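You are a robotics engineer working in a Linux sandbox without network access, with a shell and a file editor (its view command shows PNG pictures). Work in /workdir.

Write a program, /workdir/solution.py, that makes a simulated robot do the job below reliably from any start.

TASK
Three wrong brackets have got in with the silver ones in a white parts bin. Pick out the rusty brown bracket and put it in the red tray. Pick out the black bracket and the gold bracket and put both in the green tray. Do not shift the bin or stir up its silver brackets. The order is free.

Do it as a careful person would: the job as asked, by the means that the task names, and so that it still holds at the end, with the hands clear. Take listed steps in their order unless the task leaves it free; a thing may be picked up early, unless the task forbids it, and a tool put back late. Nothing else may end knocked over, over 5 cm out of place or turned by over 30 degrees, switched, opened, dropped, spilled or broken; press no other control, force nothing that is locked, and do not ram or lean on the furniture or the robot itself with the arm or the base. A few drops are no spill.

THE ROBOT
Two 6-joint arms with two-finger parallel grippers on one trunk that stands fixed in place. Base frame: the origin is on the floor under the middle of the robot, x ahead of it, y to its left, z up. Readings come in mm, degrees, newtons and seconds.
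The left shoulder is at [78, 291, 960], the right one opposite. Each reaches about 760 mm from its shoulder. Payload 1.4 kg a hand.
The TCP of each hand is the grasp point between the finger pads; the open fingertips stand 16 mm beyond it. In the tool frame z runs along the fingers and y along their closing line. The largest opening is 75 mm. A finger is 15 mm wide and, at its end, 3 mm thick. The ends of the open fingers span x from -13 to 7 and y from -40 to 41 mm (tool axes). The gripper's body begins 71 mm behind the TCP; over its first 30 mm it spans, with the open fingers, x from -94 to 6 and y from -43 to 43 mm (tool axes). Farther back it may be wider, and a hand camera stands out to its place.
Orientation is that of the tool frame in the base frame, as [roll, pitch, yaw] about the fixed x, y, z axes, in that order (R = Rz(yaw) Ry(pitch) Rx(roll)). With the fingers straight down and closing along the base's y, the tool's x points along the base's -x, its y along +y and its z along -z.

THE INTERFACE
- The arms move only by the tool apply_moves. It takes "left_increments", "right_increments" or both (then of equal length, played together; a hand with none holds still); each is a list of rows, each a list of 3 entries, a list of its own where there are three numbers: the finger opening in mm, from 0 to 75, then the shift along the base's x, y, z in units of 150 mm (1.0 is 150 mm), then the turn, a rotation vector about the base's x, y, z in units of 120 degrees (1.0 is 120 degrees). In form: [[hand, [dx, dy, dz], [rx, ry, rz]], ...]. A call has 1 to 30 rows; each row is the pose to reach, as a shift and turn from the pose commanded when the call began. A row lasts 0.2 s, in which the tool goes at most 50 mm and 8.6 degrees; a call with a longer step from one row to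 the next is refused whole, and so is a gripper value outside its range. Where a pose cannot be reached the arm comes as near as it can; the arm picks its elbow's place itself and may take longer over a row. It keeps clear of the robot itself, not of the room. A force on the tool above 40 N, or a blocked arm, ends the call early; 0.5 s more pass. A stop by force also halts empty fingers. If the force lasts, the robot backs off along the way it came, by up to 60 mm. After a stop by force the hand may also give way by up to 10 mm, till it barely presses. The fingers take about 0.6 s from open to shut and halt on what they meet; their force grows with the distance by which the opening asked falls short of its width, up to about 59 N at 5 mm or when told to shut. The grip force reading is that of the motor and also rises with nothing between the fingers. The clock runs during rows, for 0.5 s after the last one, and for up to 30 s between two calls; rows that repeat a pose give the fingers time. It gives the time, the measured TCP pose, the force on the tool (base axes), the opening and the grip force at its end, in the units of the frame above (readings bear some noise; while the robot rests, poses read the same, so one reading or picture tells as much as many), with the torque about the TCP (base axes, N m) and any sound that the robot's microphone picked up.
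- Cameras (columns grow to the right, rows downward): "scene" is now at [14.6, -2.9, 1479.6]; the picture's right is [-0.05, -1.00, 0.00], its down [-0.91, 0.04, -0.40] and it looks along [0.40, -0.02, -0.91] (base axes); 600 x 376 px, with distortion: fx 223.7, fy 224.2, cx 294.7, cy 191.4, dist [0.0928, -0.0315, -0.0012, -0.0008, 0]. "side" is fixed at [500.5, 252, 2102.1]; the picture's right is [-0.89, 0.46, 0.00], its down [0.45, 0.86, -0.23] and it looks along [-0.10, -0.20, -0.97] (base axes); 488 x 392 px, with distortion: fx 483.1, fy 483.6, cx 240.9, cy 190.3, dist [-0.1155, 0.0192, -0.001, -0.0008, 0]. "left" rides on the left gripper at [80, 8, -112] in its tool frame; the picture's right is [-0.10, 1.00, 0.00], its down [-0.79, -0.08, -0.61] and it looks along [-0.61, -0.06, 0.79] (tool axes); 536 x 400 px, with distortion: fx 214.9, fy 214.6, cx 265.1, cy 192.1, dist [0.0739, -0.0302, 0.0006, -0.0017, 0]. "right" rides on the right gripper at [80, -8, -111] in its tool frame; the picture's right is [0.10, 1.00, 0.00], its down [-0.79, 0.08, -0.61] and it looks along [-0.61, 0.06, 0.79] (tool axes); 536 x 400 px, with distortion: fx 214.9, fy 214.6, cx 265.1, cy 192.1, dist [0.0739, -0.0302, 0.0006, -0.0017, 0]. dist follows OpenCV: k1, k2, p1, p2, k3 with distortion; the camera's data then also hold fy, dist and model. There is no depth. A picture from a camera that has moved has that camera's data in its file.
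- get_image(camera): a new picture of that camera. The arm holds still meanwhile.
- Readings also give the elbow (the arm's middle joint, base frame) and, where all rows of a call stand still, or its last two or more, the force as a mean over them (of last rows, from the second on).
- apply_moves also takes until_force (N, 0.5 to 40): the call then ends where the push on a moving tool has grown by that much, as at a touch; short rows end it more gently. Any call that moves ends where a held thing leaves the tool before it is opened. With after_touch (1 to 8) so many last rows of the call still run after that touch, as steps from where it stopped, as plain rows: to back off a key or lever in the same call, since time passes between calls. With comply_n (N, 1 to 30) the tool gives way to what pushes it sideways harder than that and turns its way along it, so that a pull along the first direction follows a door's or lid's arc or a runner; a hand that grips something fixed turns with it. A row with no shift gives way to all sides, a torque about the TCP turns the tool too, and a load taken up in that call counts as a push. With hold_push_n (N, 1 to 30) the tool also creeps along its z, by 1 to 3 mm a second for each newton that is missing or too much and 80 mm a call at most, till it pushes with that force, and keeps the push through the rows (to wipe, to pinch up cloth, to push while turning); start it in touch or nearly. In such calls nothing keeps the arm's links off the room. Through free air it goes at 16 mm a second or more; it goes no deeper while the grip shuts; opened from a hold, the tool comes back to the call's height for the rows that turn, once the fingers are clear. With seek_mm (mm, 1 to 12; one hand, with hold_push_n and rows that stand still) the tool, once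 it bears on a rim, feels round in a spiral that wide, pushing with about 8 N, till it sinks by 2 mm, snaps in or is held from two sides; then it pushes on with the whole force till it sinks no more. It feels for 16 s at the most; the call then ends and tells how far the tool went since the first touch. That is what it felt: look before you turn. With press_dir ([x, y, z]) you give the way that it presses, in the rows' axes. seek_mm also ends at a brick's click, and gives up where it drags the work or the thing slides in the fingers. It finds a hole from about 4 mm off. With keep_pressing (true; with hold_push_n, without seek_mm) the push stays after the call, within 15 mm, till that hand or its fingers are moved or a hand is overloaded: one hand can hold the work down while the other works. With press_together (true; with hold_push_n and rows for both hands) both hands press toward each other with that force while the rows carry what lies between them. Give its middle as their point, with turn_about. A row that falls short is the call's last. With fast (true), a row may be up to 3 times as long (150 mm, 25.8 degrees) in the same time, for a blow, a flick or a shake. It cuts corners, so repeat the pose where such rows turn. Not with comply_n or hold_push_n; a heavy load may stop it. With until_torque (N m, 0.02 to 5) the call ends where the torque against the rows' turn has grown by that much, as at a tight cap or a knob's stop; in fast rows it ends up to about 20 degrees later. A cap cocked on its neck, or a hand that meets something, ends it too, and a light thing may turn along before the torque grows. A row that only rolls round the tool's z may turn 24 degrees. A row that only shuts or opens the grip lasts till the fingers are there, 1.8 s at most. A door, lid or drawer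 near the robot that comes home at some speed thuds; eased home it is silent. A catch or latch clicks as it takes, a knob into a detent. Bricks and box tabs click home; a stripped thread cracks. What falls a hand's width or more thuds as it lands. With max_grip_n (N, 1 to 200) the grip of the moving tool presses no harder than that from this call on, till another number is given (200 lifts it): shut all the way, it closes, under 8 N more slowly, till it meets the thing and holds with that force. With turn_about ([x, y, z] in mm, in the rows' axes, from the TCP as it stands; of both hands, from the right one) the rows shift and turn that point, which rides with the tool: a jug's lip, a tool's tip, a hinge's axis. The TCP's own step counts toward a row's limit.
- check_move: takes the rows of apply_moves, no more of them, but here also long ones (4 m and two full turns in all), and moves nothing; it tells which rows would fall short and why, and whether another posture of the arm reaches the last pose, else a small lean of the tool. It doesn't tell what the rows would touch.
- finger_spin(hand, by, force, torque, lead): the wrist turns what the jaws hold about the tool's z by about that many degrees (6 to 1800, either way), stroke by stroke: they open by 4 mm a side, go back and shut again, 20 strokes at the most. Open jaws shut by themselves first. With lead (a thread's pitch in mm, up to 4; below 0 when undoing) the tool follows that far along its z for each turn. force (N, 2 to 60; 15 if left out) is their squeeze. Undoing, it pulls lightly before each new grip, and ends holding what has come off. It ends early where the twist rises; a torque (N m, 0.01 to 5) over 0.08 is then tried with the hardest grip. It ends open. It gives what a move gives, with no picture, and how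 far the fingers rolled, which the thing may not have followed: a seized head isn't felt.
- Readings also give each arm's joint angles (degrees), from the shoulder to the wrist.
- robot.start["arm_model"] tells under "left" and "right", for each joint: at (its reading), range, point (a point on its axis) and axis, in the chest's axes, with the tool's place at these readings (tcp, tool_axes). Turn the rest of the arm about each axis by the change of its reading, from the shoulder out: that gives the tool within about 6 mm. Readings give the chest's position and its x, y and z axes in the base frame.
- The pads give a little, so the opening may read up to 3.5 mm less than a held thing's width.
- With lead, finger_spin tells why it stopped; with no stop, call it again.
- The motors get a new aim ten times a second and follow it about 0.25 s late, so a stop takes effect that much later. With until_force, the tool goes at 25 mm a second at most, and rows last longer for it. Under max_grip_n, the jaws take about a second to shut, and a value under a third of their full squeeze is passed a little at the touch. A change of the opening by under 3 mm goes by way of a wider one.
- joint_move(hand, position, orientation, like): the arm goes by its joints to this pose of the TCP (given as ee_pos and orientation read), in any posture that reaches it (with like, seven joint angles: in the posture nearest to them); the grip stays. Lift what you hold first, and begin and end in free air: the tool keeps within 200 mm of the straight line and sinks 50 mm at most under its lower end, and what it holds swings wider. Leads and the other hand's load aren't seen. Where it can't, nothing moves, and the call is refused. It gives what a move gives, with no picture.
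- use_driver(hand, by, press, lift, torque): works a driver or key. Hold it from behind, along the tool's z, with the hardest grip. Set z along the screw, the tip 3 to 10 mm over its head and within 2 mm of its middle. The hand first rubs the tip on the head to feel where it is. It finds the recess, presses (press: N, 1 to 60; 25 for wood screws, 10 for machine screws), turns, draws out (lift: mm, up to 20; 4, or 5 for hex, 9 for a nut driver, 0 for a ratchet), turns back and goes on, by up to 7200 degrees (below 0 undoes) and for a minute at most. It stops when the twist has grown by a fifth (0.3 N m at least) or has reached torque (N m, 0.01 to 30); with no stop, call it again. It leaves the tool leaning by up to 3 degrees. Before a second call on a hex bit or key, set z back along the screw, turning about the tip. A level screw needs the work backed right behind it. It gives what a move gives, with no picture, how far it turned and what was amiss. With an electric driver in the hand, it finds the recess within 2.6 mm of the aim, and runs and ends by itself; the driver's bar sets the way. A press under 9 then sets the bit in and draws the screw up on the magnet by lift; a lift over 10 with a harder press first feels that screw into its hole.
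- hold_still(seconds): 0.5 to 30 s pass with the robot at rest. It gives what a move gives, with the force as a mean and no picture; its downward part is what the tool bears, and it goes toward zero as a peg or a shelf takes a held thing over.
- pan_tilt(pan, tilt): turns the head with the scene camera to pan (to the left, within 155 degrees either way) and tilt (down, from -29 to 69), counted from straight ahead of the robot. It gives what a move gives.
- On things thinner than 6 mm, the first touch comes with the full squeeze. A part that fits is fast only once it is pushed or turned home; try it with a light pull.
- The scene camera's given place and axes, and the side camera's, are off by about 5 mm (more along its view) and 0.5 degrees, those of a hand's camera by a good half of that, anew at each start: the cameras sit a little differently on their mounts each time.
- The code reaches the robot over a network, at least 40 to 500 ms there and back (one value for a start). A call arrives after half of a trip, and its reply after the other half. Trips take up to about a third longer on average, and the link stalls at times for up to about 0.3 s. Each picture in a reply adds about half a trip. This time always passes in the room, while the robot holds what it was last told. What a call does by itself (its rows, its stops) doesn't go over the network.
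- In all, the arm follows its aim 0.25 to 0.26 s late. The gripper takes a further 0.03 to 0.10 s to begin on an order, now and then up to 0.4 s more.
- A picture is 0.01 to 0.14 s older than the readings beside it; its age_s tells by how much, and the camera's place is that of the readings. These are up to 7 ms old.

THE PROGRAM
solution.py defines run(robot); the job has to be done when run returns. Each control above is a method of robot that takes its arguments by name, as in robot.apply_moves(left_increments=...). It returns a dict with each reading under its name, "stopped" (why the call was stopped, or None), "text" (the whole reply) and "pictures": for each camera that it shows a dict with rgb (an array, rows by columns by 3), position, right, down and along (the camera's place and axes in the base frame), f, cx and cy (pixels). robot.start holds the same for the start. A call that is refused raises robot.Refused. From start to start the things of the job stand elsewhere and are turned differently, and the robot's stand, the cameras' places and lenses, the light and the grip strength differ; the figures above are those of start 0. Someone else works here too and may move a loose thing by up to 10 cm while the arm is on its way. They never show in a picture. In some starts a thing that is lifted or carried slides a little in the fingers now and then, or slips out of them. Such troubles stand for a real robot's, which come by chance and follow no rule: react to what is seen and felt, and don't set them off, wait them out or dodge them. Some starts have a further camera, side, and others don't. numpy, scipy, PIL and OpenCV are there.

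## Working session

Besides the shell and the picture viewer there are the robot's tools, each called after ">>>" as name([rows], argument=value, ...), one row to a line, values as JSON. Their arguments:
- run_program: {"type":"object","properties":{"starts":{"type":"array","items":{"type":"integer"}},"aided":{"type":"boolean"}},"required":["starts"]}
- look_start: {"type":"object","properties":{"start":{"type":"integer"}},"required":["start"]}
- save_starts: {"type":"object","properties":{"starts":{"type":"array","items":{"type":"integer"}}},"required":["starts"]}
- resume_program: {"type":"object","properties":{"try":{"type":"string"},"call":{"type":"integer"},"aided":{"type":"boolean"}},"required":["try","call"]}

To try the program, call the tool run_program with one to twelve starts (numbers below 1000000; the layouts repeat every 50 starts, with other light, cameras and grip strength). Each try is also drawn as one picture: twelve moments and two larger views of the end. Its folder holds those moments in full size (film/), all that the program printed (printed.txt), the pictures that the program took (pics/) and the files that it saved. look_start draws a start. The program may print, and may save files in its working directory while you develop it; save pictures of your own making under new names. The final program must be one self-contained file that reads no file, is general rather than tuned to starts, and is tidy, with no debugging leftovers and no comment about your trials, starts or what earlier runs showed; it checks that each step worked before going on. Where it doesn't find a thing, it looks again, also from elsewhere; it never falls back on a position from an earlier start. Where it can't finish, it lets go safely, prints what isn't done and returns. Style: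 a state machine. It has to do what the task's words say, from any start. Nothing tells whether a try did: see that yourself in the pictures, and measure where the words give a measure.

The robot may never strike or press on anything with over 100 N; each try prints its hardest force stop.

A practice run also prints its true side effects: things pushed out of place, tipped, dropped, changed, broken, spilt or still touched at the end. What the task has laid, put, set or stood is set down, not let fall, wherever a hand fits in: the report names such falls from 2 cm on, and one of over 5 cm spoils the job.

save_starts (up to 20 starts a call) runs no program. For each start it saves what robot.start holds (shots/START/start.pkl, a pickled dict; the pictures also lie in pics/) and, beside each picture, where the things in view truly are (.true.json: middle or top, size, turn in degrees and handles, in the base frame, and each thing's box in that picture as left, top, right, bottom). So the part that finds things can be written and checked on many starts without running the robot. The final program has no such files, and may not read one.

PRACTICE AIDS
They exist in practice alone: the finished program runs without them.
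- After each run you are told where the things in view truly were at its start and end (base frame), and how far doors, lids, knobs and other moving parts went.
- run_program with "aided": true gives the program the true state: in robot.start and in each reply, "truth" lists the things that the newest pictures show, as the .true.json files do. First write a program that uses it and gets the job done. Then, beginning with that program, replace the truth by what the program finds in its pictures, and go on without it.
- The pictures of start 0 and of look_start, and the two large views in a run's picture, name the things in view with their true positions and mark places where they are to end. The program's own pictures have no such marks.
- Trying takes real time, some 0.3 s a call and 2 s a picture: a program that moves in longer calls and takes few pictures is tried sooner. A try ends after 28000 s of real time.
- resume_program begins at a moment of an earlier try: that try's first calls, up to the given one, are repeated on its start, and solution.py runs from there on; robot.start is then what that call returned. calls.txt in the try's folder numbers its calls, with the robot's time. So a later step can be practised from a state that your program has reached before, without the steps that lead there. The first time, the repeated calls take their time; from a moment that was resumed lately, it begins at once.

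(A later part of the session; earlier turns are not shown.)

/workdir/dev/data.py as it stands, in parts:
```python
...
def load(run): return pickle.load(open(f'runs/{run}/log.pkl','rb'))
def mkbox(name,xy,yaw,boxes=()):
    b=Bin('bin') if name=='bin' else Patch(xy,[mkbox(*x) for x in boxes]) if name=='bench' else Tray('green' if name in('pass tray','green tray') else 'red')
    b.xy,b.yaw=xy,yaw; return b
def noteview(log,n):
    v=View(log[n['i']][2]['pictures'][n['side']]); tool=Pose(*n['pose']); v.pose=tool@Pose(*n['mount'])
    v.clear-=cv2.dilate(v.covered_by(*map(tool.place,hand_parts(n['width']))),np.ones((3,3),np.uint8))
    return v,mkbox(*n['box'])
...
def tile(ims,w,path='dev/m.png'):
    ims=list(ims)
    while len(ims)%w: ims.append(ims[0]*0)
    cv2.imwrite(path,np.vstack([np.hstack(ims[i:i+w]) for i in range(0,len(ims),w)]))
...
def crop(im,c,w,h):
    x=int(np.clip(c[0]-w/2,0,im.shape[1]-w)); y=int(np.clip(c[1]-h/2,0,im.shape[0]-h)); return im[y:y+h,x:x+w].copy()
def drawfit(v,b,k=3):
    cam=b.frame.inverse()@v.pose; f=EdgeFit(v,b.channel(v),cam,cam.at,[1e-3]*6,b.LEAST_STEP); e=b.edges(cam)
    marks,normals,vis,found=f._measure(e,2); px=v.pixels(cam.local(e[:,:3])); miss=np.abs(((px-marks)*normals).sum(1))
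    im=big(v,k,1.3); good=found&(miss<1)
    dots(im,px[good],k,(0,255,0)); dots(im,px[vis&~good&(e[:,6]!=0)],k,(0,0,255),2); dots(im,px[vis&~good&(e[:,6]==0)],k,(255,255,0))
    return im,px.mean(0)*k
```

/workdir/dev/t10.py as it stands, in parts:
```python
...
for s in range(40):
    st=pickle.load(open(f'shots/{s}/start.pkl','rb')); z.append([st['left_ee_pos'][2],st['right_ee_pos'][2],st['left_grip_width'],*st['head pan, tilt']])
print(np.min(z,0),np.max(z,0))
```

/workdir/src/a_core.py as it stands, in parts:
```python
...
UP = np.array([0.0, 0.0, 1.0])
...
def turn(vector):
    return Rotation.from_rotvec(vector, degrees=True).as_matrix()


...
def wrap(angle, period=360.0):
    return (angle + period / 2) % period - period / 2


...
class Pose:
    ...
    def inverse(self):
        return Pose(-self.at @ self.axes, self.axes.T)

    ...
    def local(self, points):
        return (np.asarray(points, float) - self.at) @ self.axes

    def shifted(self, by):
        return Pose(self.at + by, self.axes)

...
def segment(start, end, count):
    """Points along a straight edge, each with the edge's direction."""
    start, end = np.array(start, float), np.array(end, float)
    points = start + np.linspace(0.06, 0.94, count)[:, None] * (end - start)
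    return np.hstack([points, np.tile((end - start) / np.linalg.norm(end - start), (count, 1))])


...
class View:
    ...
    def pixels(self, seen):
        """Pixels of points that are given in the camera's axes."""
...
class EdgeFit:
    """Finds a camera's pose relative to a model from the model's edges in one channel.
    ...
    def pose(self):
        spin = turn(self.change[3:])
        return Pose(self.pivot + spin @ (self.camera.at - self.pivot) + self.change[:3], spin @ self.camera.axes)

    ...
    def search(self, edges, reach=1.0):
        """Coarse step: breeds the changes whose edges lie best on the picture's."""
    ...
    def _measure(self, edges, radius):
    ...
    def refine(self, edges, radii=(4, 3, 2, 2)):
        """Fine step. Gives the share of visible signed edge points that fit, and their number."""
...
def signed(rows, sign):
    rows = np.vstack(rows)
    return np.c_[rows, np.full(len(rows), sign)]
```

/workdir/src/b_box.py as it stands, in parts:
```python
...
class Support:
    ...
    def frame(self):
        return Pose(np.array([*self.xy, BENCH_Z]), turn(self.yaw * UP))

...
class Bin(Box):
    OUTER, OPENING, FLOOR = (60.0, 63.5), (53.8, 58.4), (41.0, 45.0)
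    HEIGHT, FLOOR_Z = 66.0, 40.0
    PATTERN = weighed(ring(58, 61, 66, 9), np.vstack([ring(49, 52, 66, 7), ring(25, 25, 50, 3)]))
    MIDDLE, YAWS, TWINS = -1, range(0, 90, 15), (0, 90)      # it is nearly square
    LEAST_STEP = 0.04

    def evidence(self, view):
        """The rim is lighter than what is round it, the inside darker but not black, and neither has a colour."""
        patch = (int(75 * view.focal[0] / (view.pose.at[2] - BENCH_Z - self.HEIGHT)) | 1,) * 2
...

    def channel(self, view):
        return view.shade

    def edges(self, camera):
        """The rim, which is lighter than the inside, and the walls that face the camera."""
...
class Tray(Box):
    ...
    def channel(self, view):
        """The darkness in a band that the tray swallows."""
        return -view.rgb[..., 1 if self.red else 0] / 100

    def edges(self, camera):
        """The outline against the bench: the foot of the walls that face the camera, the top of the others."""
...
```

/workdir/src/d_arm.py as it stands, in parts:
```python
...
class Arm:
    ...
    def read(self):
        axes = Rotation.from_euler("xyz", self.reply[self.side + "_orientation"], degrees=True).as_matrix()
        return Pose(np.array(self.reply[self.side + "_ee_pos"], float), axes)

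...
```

View /workdir/dev/m.png

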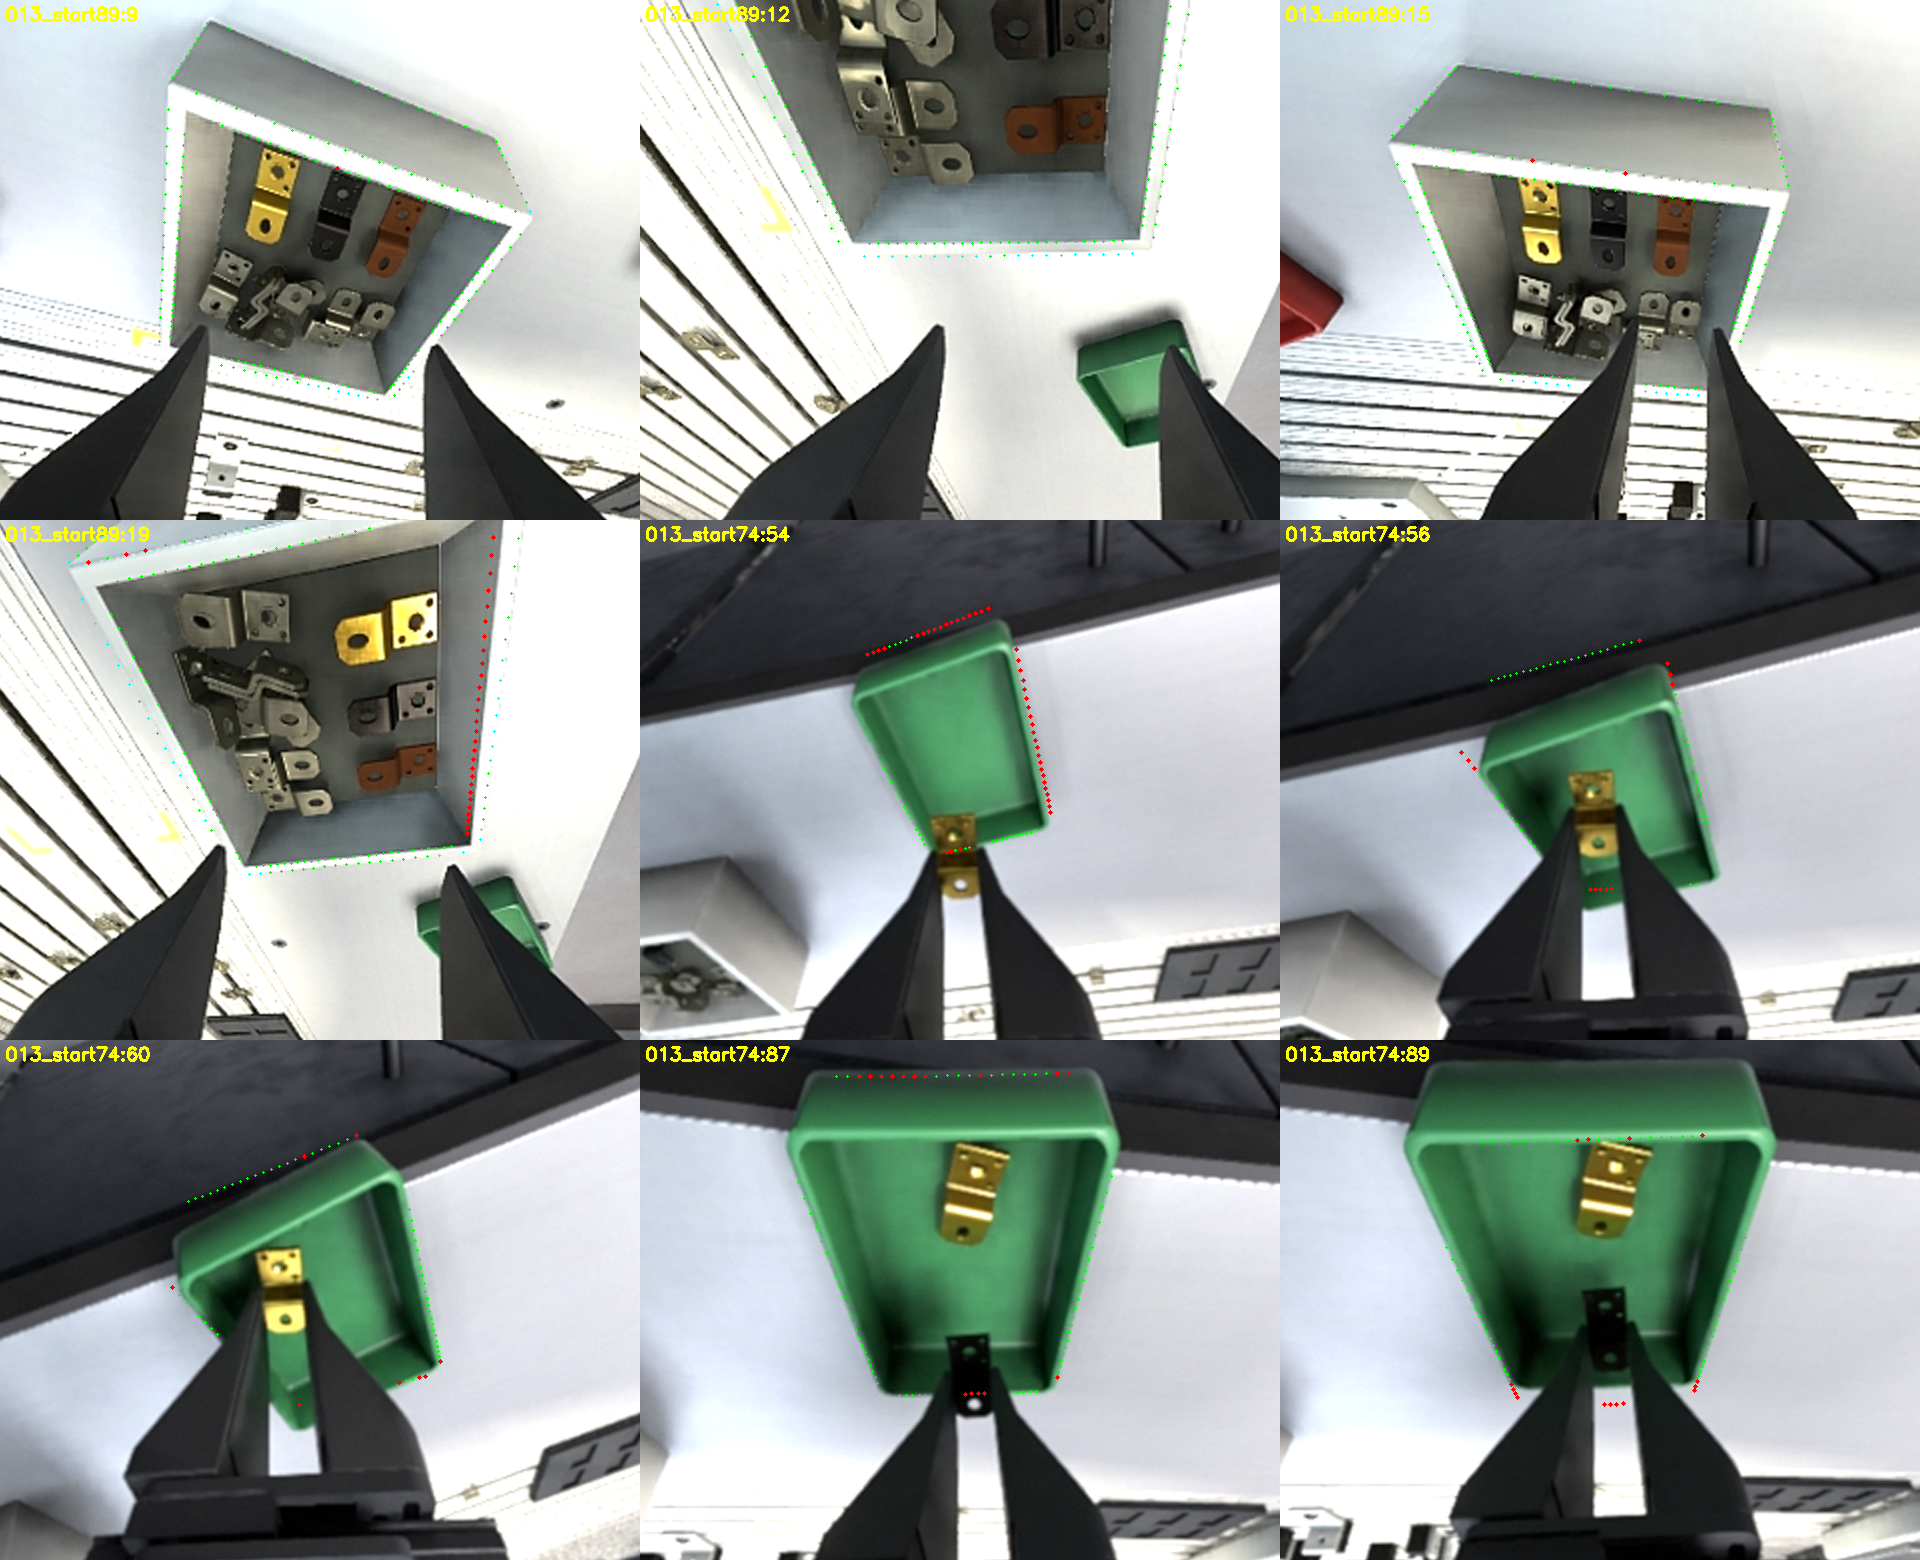

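View /workdir/dev/m2.png

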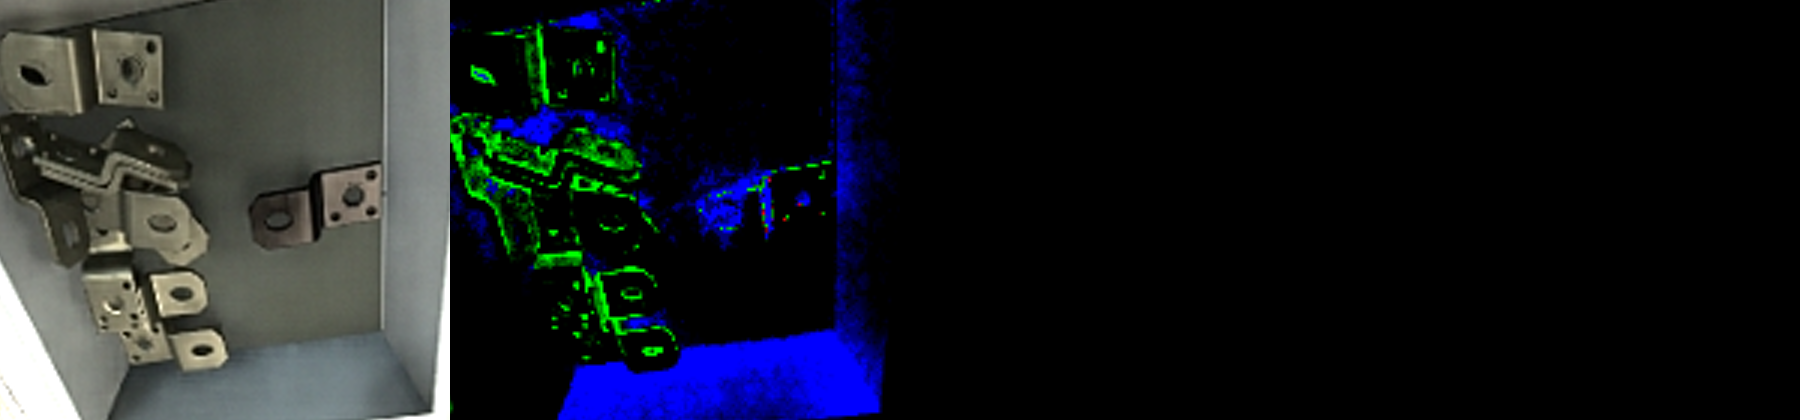

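```bash
cd /workdir && cat > dev/t17.py <<'E'
from data import *
log,N,S=load('013_start89'); ims=[]
for i,prev in ((12,9),(19,15)):
    n=[n for n in N if n['i']==i][0]; p=[n for n in N if n['i']==prev][0]
    v,b=noteview(log,n); b=mkbox(*p['box']); print(v.focal,v.rgb.shape,v.dist)
    r=log[i-1][2]; read=Pose(np.array(r['right_ee_pos']),Rotation.from_euler('xyz',r['right_orientation'],degrees=True).as_matrix())
    mount=Pose(*n['mount']); v.pose=read.shifted(2*UP)@mount
    im,c=drawfit(v,b,2); ims.append(crop(im,c*[1,0],640,520))
    for srch in (0,1):
        tool=b.frame.inverse()@read.shifted(2*UP)
        fit=EdgeFit(v,v.shade,tool@mount,tool.at,np.array([9,9,5,2.5,2.5,3.5])*.5,b.LEAST_STEP)
        if srch: fit.search(b.edges(fit.pose())[::2])
        else: fit.refine(b.edges(fit.pose()),(12,8,6))
        fit.refine(b.edges(fit.pose()),(4,3)); print(i,srch,fit.refine(b.edges(fit.pose()),(2,2)),fit.change)
        v.pose=b.frame@fit.pose(); im,c=drawfit(v,b,2); ims.append(crop(im,c*[1,0],640,520))
tile(ims,3)
E
python dev/t17.py
```

```text
[214.9 214.6] (400, 536, 3) [ 0.1 -0.   0.  -0.   0. ]
12 0 (0.06557377049180328, 4) [-2.1 -2.3 11.  -1.4 -0.5 -0.5]
12 1 (0.47540983606557374, 29) [ 2.5  0.1 -0.9 -0.7  0.8  0. ]
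[214.9 214.6] (400, 536, 3) [ 0.1 -0.   0.  -0.   0. ]
19 0 (0.5350877192982456, 61) [-2.8  2.1  5.5 -0.1 -1.2  0.1]
19 1 (0.6, 69) [-0.5  0.9 -0.6 -0.2 -0.9 -0.1]
```

View /workdir/dev/m.png

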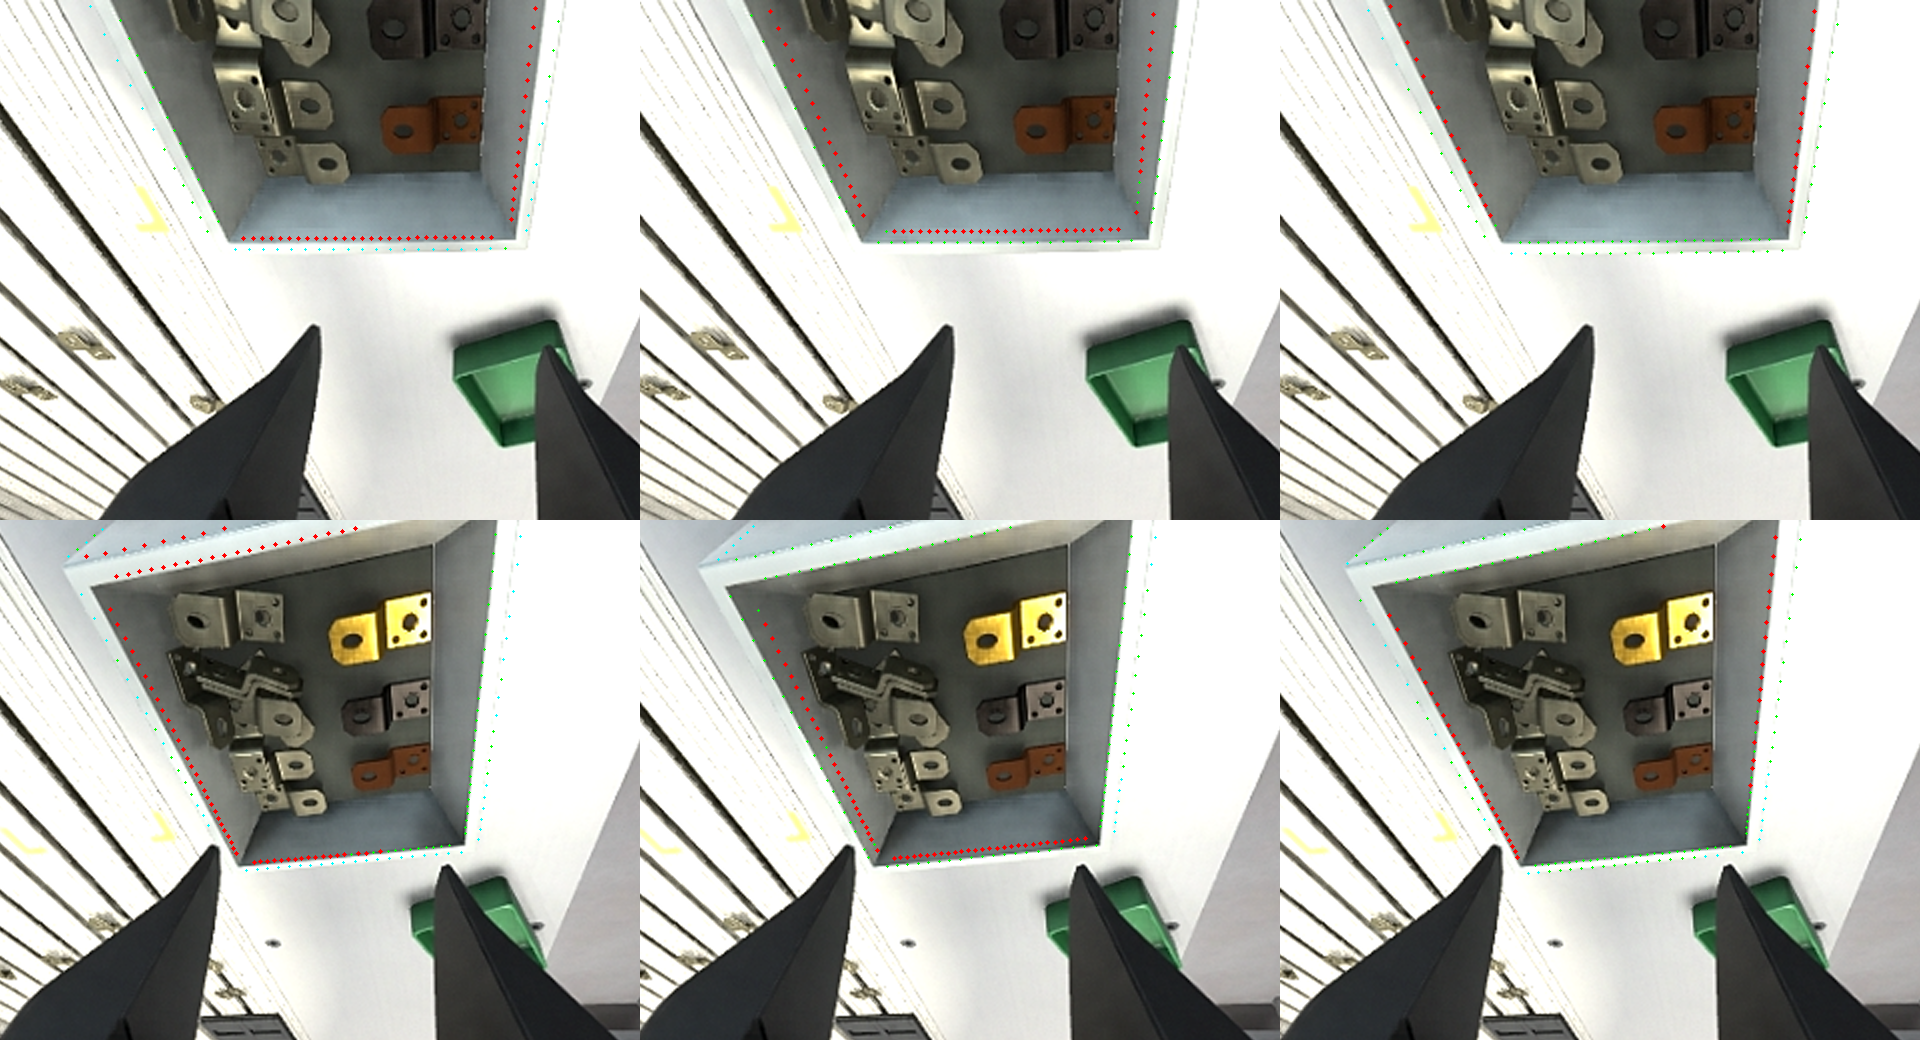

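```bash
cd /workdir && cat > dev/t18.py <<'E'
from data import *
from scipy.optimize import least_squares
from scipy.sparse import lil_matrix
# params: xin-,xin+,yin-,yin+,zin, xo-,xo+,yo-,yo+ , xf-,xf+,yf-,yf+
P0=np.array([54.3,54.3,58.2,58.2,66,60,60,63.5,63.5,60,60,63.5,63.5])
def cs(a,b,c,d,z): return np.array([[-a,-c,z],[b,-c,z],[b,d,z],[-a,d,z]],float)
def model(P,cam):
    inner,top,foot=cs(*P[:5]),cs(*P[5:9],66),cs(*P[9:13],0); t0=cs(*P0[5:9],66)
    facing=[np.cross(t0[(i+1)%4]-t0[i],UP)@(cam-t0[i])>1500 for i in range(4)]; E=[];ids=[]
    for i in range(4):
        j=(i+1)%4
        E.append(signed([segment(inner[i],inner[j],20)],1)); ids+=[i]*20
        if facing[i]:
            E.append(signed([segment(top[i],top[j],20)],-1)); ids+=[4+i]*20
            E.append(signed([segment(foot[i],foot[j],12)],0)); ids+=[8+i]*12
        if facing[i]!=facing[j]: E.append(signed([segment(foot[j],top[j],10)],0)); ids+=[12]*10
    return np.vstack(E),np.array(ids)
D=[]
for run in sorted(glob.glob('runs/01[23]_*')):
    log,N,S=load(run[5:]); k=0
    for n in N:
        if n['box'][0]!='bin' or not n['ok'] or abs(wrap(n['box'][2],180))>60: continue
        k+=1
        if k>16: break
        if n['width']<70 and k%2: continue
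        v,b=noteview(log,n)
        if abs(wrap(b.yaw))>90: b.yaw=wrap(b.yaw,180)
        if '89' in run and b.yaw>0: continue
        cam=b.frame.inverse()@v.pose; ch=v.rgb.mean(2)/100 if sys.argv[1]=='lin' else v.shade
        f=EdgeFit(v,ch,cam,cam.at,[1]*6,0.04); e,ids=model(P0,cam.at); marks,nor,vis,found=f._measure(e,3)
        D.append((run,v,cam,marks[found],nor[found],found,ids[found],e[found,6]))
print(len(D))
def res(x,split=False):
    P=P0+x[:13]; out=[]
    for k,(run,v,cam,marks,nor,found,ids,sg) in enumerate(D):
        c=x[13+7*k:20+7*k]; cp=Pose(cam.at+c[:3],turn(c[3:6])@cam.axes)
        e,_=model(P,cam.at); out.append(((v.pixels(cp.local(e[found,:3]))-marks)*nor).sum(1)+c[6]*sg)
    if split: return out
    return np.concatenate(out+[(x[5:6]+x[6:7])*30,(x[5:6]-x[6:7])*30,(x[7:8]-x[8:9])*30,x[:13]*0.5])
n=sum(len(d[3]) for d in D); Sp=lil_matrix((n+16,13+7*len(D)),dtype=int); Sp[:,:13]=1; r=0
for k,d in enumerate(D): Sp[r:r+len(d[3]),13+7*k:20+7*k]=1; r+=len(d[3])
s=least_squares(res,np.zeros(13+7*len(D)),jac_sparsity=Sp,loss='cauchy',f_scale=0.4,max_nfev=25,x_scale='jac')
print((P0+s.x[:13]).round(2).tolist()); print('rms',np.median(np.abs(s.fun)))
B=s.x[13:].reshape(-1,7); np.set_printoptions(precision=2)
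for run in sorted(set(d[0] for d in D)): print(run,'bloom',B[[d[0]==run for d in D],6], 'dpos',B[[d[0]==run for d in D],:3].mean(0))
E
python dev/t18.py log & python dev/t18.py lin > /tmp/lin.txt; wait; cat /tmp/lin.txt
```

```text
93
[54.27, 54.3, 58.39, 58.3, 66.2, 59.99, 60.0, 63.44, 63.46, 59.93, 59.14, 63.44, 63.22]
rms 0.16142266997556132
runs/012_start0 bloom [-0.41 -0.04 -0.16 -0.31 -0.15 -0.18 -0.13 -0.22 -0.19] dpos [ 0.19  0.01 -0.02]
runs/012_start10 bloom [-0.13  0.07 -0.26 -0.23 -0.18  0.11 -0.21  0.03 -0.3   0.02 -0.21] dpos [ 0.01 -0.01  0.25]
runs/012_start28 bloom [-0.05 -0.05  0.05  0.36  0.11  0.01  0.3  -0.01  0.04 -0.01] dpos [0.11 0.   0.17]
runs/013_start51 bloom [-0.27 -0.3  -0.29 -0.2   0.23  0.01 -0.12  0.07 -0.11 -0.13] dpos [-0.05 -0.01 -0.11]
runs/013_start52 bloom [-0.31 -0.21 -0.21 -0.4  -0.29 -0.29 -0.6  -0.71 -0.32 -0.36 -0.49] dpos [-0.01 -0.06  0.06]
runs/013_start55 bloom [-0.34  0.01 -0.39 -0.37 -0.06 -0.15 -0.37 -0.29 -0.1   0.27 -0.25] dpos [-0.04 -0.02  0.  ]
runs/013_start65 bloom [-0.32 -0.3  -0.5  -0.73 -0.36  0.14 -0.49 -0.64 -0.37 -0.37 -0.41] dpos [-0.1  -0.02 -0.03]
runs/013_start74 bloom [-0.31 -0.39 -0.53 -0.64 -0.3  -0.13 -0.41 -0.32  0.09 -0.25 -0.45] dpos [-0.03 -0.04 -0.09]
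runs/013_start89 bloom [-0.2   0.08 -0.03 -0.23  0.19 -0.01 -0.05  0.22 -0.19] dpos [ 0.05  0.04 -0.21]
93
[54.28, 54.31, 58.29, 58.26, 66.05, 60.0, 60.0, 63.5, 63.5, 60.02, 59.69, 63.5, 63.42]
rms 0.19075878951995856
runs/012_start0 bloom [0.   0.04 0.03 0.03 0.05 0.05 0.09 0.03 0.01] dpos [0.07 0.01 0.03]
runs/012_start10 bloom [-0.01  0.05 -0.03 -0.02 -0.    0.04  0.01  0.11 -0.05  0.04  0.  ] dpos [0.04 0.   0.04]
runs/012_start28 bloom [0.06 0.02 0.1  0.21 0.09 0.06 0.15 0.04 0.08 0.08] dpos [ 0.05  0.   -0.02]
runs/013_start51 bloom [-0.03 -0.07 -0.03 -0.    0.13  0.09  0.03  0.09  0.05  0.05] dpos [-0.03 -0.   -0.12]
runs/013_start52 bloom [ 0.03 -0.08 -0.   -0.06 -0.02  0.   -0.15 -0.25 -0.05 -0.05 -0.04] dpos [ 0.   -0.08  0.03]
runs/013_start55 bloom [-0.04  0.02 -0.04 -0.08  0.02 -0.   -0.09 -0.06  0.    0.14 -0.01] dpos [-0.    0.01 -0.03]
runs/013_start65 bloom [ 0.01 -0.08 -0.05 -0.14 -0.01  0.13 -0.02 -0.04  0.01 -0.09 -0.01] dpos [-0.02 -0.01 -0.03]
runs/013_start74 bloom [-0.03 -0.03 -0.03 -0.08  0.01  0.06 -0.01 -0.    0.13  0.03 -0.03] dpos [-0.01 -0.02 -0.05]
runs/013_start89 bloom [ 0.06  0.2   0.06  0.01  0.19  0.11  0.03  0.18 -0.01] dpos [-0.    0.03 -0.13]
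```

```bash
cd /workdir && python - <<'E'
p='src/b_box.py'; s=open(p).read()
s=s.replace("(60.0, 63.5), (53.8, 58.4), (41.0, 45.0)","(60.0, 63.5), (54.3, 58.3), (41.0, 45.0)")
s=s.replace('''    def channel(self, view):
        return view.shade
''','''    def channel(self, view):
        return view.rgb.mean(axis=2) / 100
''')
s=s.replace('''        """The darkness in a band that the tray swallows."""
        return -view.rgb[..., 1 if self.red else 0] / 100
''','''        """What the tray gives back in its own colour, less what it swallows."""
        own, other = (view.rgb[..., band] for band in ((0, 1) if self.red else (1, 0)))
        return (KOWN * own - other) / 100
''')
s+="KOWN=0.0\n"
open(p,'w').write(s)
E
cat > dev/t19.py <<'E'
# tray channel: accuracy against the true place of the held bracket is not known, so compare shares and the pose found
from data import *
import data
V=[]
for run in sorted(glob.glob('runs/01[23]_*')):
    log,N,S=load(run[5:]); k=0
    for n in N:
        if 'tray' in n['box'][0] and n['ok'] and n['i']<130 and min(n['fits'])>0.9:
            v,b=noteview(log,n); V.append((run,n,v,b))
print(len(V)); np.set_printoptions(precision=2)
for kown in (0,0.4,0.6,0.8,1.0):
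    data.KOWN=kown; res={}
    for run,n,v,b in V:
        cam=b.frame.inverse()@v.pose; tool=b.frame.inverse()@Pose(*n['pose'])
        f=EdgeFit(v,b.channel(v),cam,tool.at,np.array([9,9,5,2.5,2.5,3.5])*.5,b.LEAST_STEP); f.refine(b.edges(cam),(4,3)); sh,c=f.refine(b.edges(f.pose()),(2,2))
        fw=tool.axes[:,0]*[-1,-1,0]; fw/=np.linalg.norm(fw)
        res.setdefault((b.name[:3],'hi' if tool.at[2]>90 else 'lo'),[]).append((sh,f.change[:3]@fw,f.change[2],np.linalg.norm(f.change[3:5])))
    print(kown)
    for k,r in sorted(res.items()): r=np.array(r); print('  ',k,len(r),'share mean %.2f min %.2f'%(r[:,0].mean(),r[:,0].min()),'fwd,z,tilt mean',r[:,1:].mean(0),'sd',r[:,1:].std(0))
E
python dev/t19.py
```

```text
93
0
   ('gre', 'hi') 31 share mean 0.96 min 0.89 fwd,z,tilt mean [ 0.26 -0.07  0.31] sd [0.81 0.38 0.3 ]
   ('gre', 'lo') 27 share mean 0.97 min 0.92 fwd,z,tilt mean [ 0.09 -0.06  0.18] sd [0.19 0.18 0.19]
   ('red', 'hi') 18 share mean 0.97 min 0.90 fwd,z,tilt mean [-0.17 -0.01  0.12] sd [0.32 0.12 0.14]
   ('red', 'lo') 17 share mean 0.99 min 0.95 fwd,z,tilt mean [-0.05  0.03  0.11] sd [0.09 0.08 0.1 ]
0.4
   ('gre', 'hi') 31 share mean 0.97 min 0.88 fwd,z,tilt mean [ 0.05 -0.62  0.62] sd [1.49 1.34 0.66]
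   ('gre', 'lo') 27 share mean 0.96 min 0.72 fwd,z,tilt mean [ 0.17 -0.14  0.3 ] sd [0.39 0.29 0.41]
   ('red', 'hi') 18 share mean 0.98 min 0.91 fwd,z,tilt mean [ 0.01 -0.07  0.21] sd [0.39 0.19 0.18]
   ('red', 'lo') 17 share mean 0.99 min 0.94 fwd,z,tilt mean [ 0.01 -0.01  0.14] sd [0.08 0.09 0.12]
0.6
   ('gre', 'hi') 31 share mean 0.98 min 0.90 fwd,z,tilt mean [-0.19 -0.72  0.93] sd [1.63 1.31 0.81]
   ('gre', 'lo') 27 share mean 0.96 min 0.53 fwd,z,tilt mean [ 0.07 -0.13  0.33] sd [0.59 0.46 0.34]
   ('red', 'hi') 18 share mean 0.99 min 0.91 fwd,z,tilt mean [ 0.13 -0.12  0.31] sd [0.57 0.25 0.29]
   ('red', 'lo') 17 share mean 0.98 min 0.86 fwd,z,tilt mean [ 0.07 -0.06  0.2 ] sd [0.12 0.12 0.14]
0.8
   ('gre', 'hi') 31 share mean 0.97 min 0.65 fwd,z,tilt mean [-0.   -0.6   0.94] sd [1.49 1.31 0.65]
   ('gre', 'lo') 27 share mean 0.94 min 0.41 fwd,z,tilt mean [-0.05 -0.09  0.4 ] sd [0.52 0.3  0.32]
   ('red', 'hi') 18 share mean 0.99 min 0.93 fwd,z,tilt mean [ 0.32 -0.13  0.4 ] sd [0.81 0.33 0.36]
   ('red', 'lo') 17 share mean 0.99 min 0.94 fwd,z,tilt mean [ 0.1  -0.08  0.29] sd [0.21 0.2  0.17]
1.0
   ('gre', 'hi') 31 share mean 0.91 min 0.69 fwd,z,tilt mean [-0.1  -0.04  1.22] sd [2.57 1.47 0.7 ]
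   ('gre', 'lo') 27 share mean 0.68 min 0.36 fwd,z,tilt mean [-0.45 -0.01  0.58] sd [0.91 0.47 0.41]
   ('red', 'hi') 18 share mean 0.98 min 0.90 fwd,z,tilt mean [-0.4   0.18  0.56] sd [2.22 0.69 0.48]
   ('red', 'lo') 17 share mean 0.93 min 0.76 fwd,z,tilt mean [ 0.07 -0.1   0.48] sd [0.45 0.4  0.23]
```

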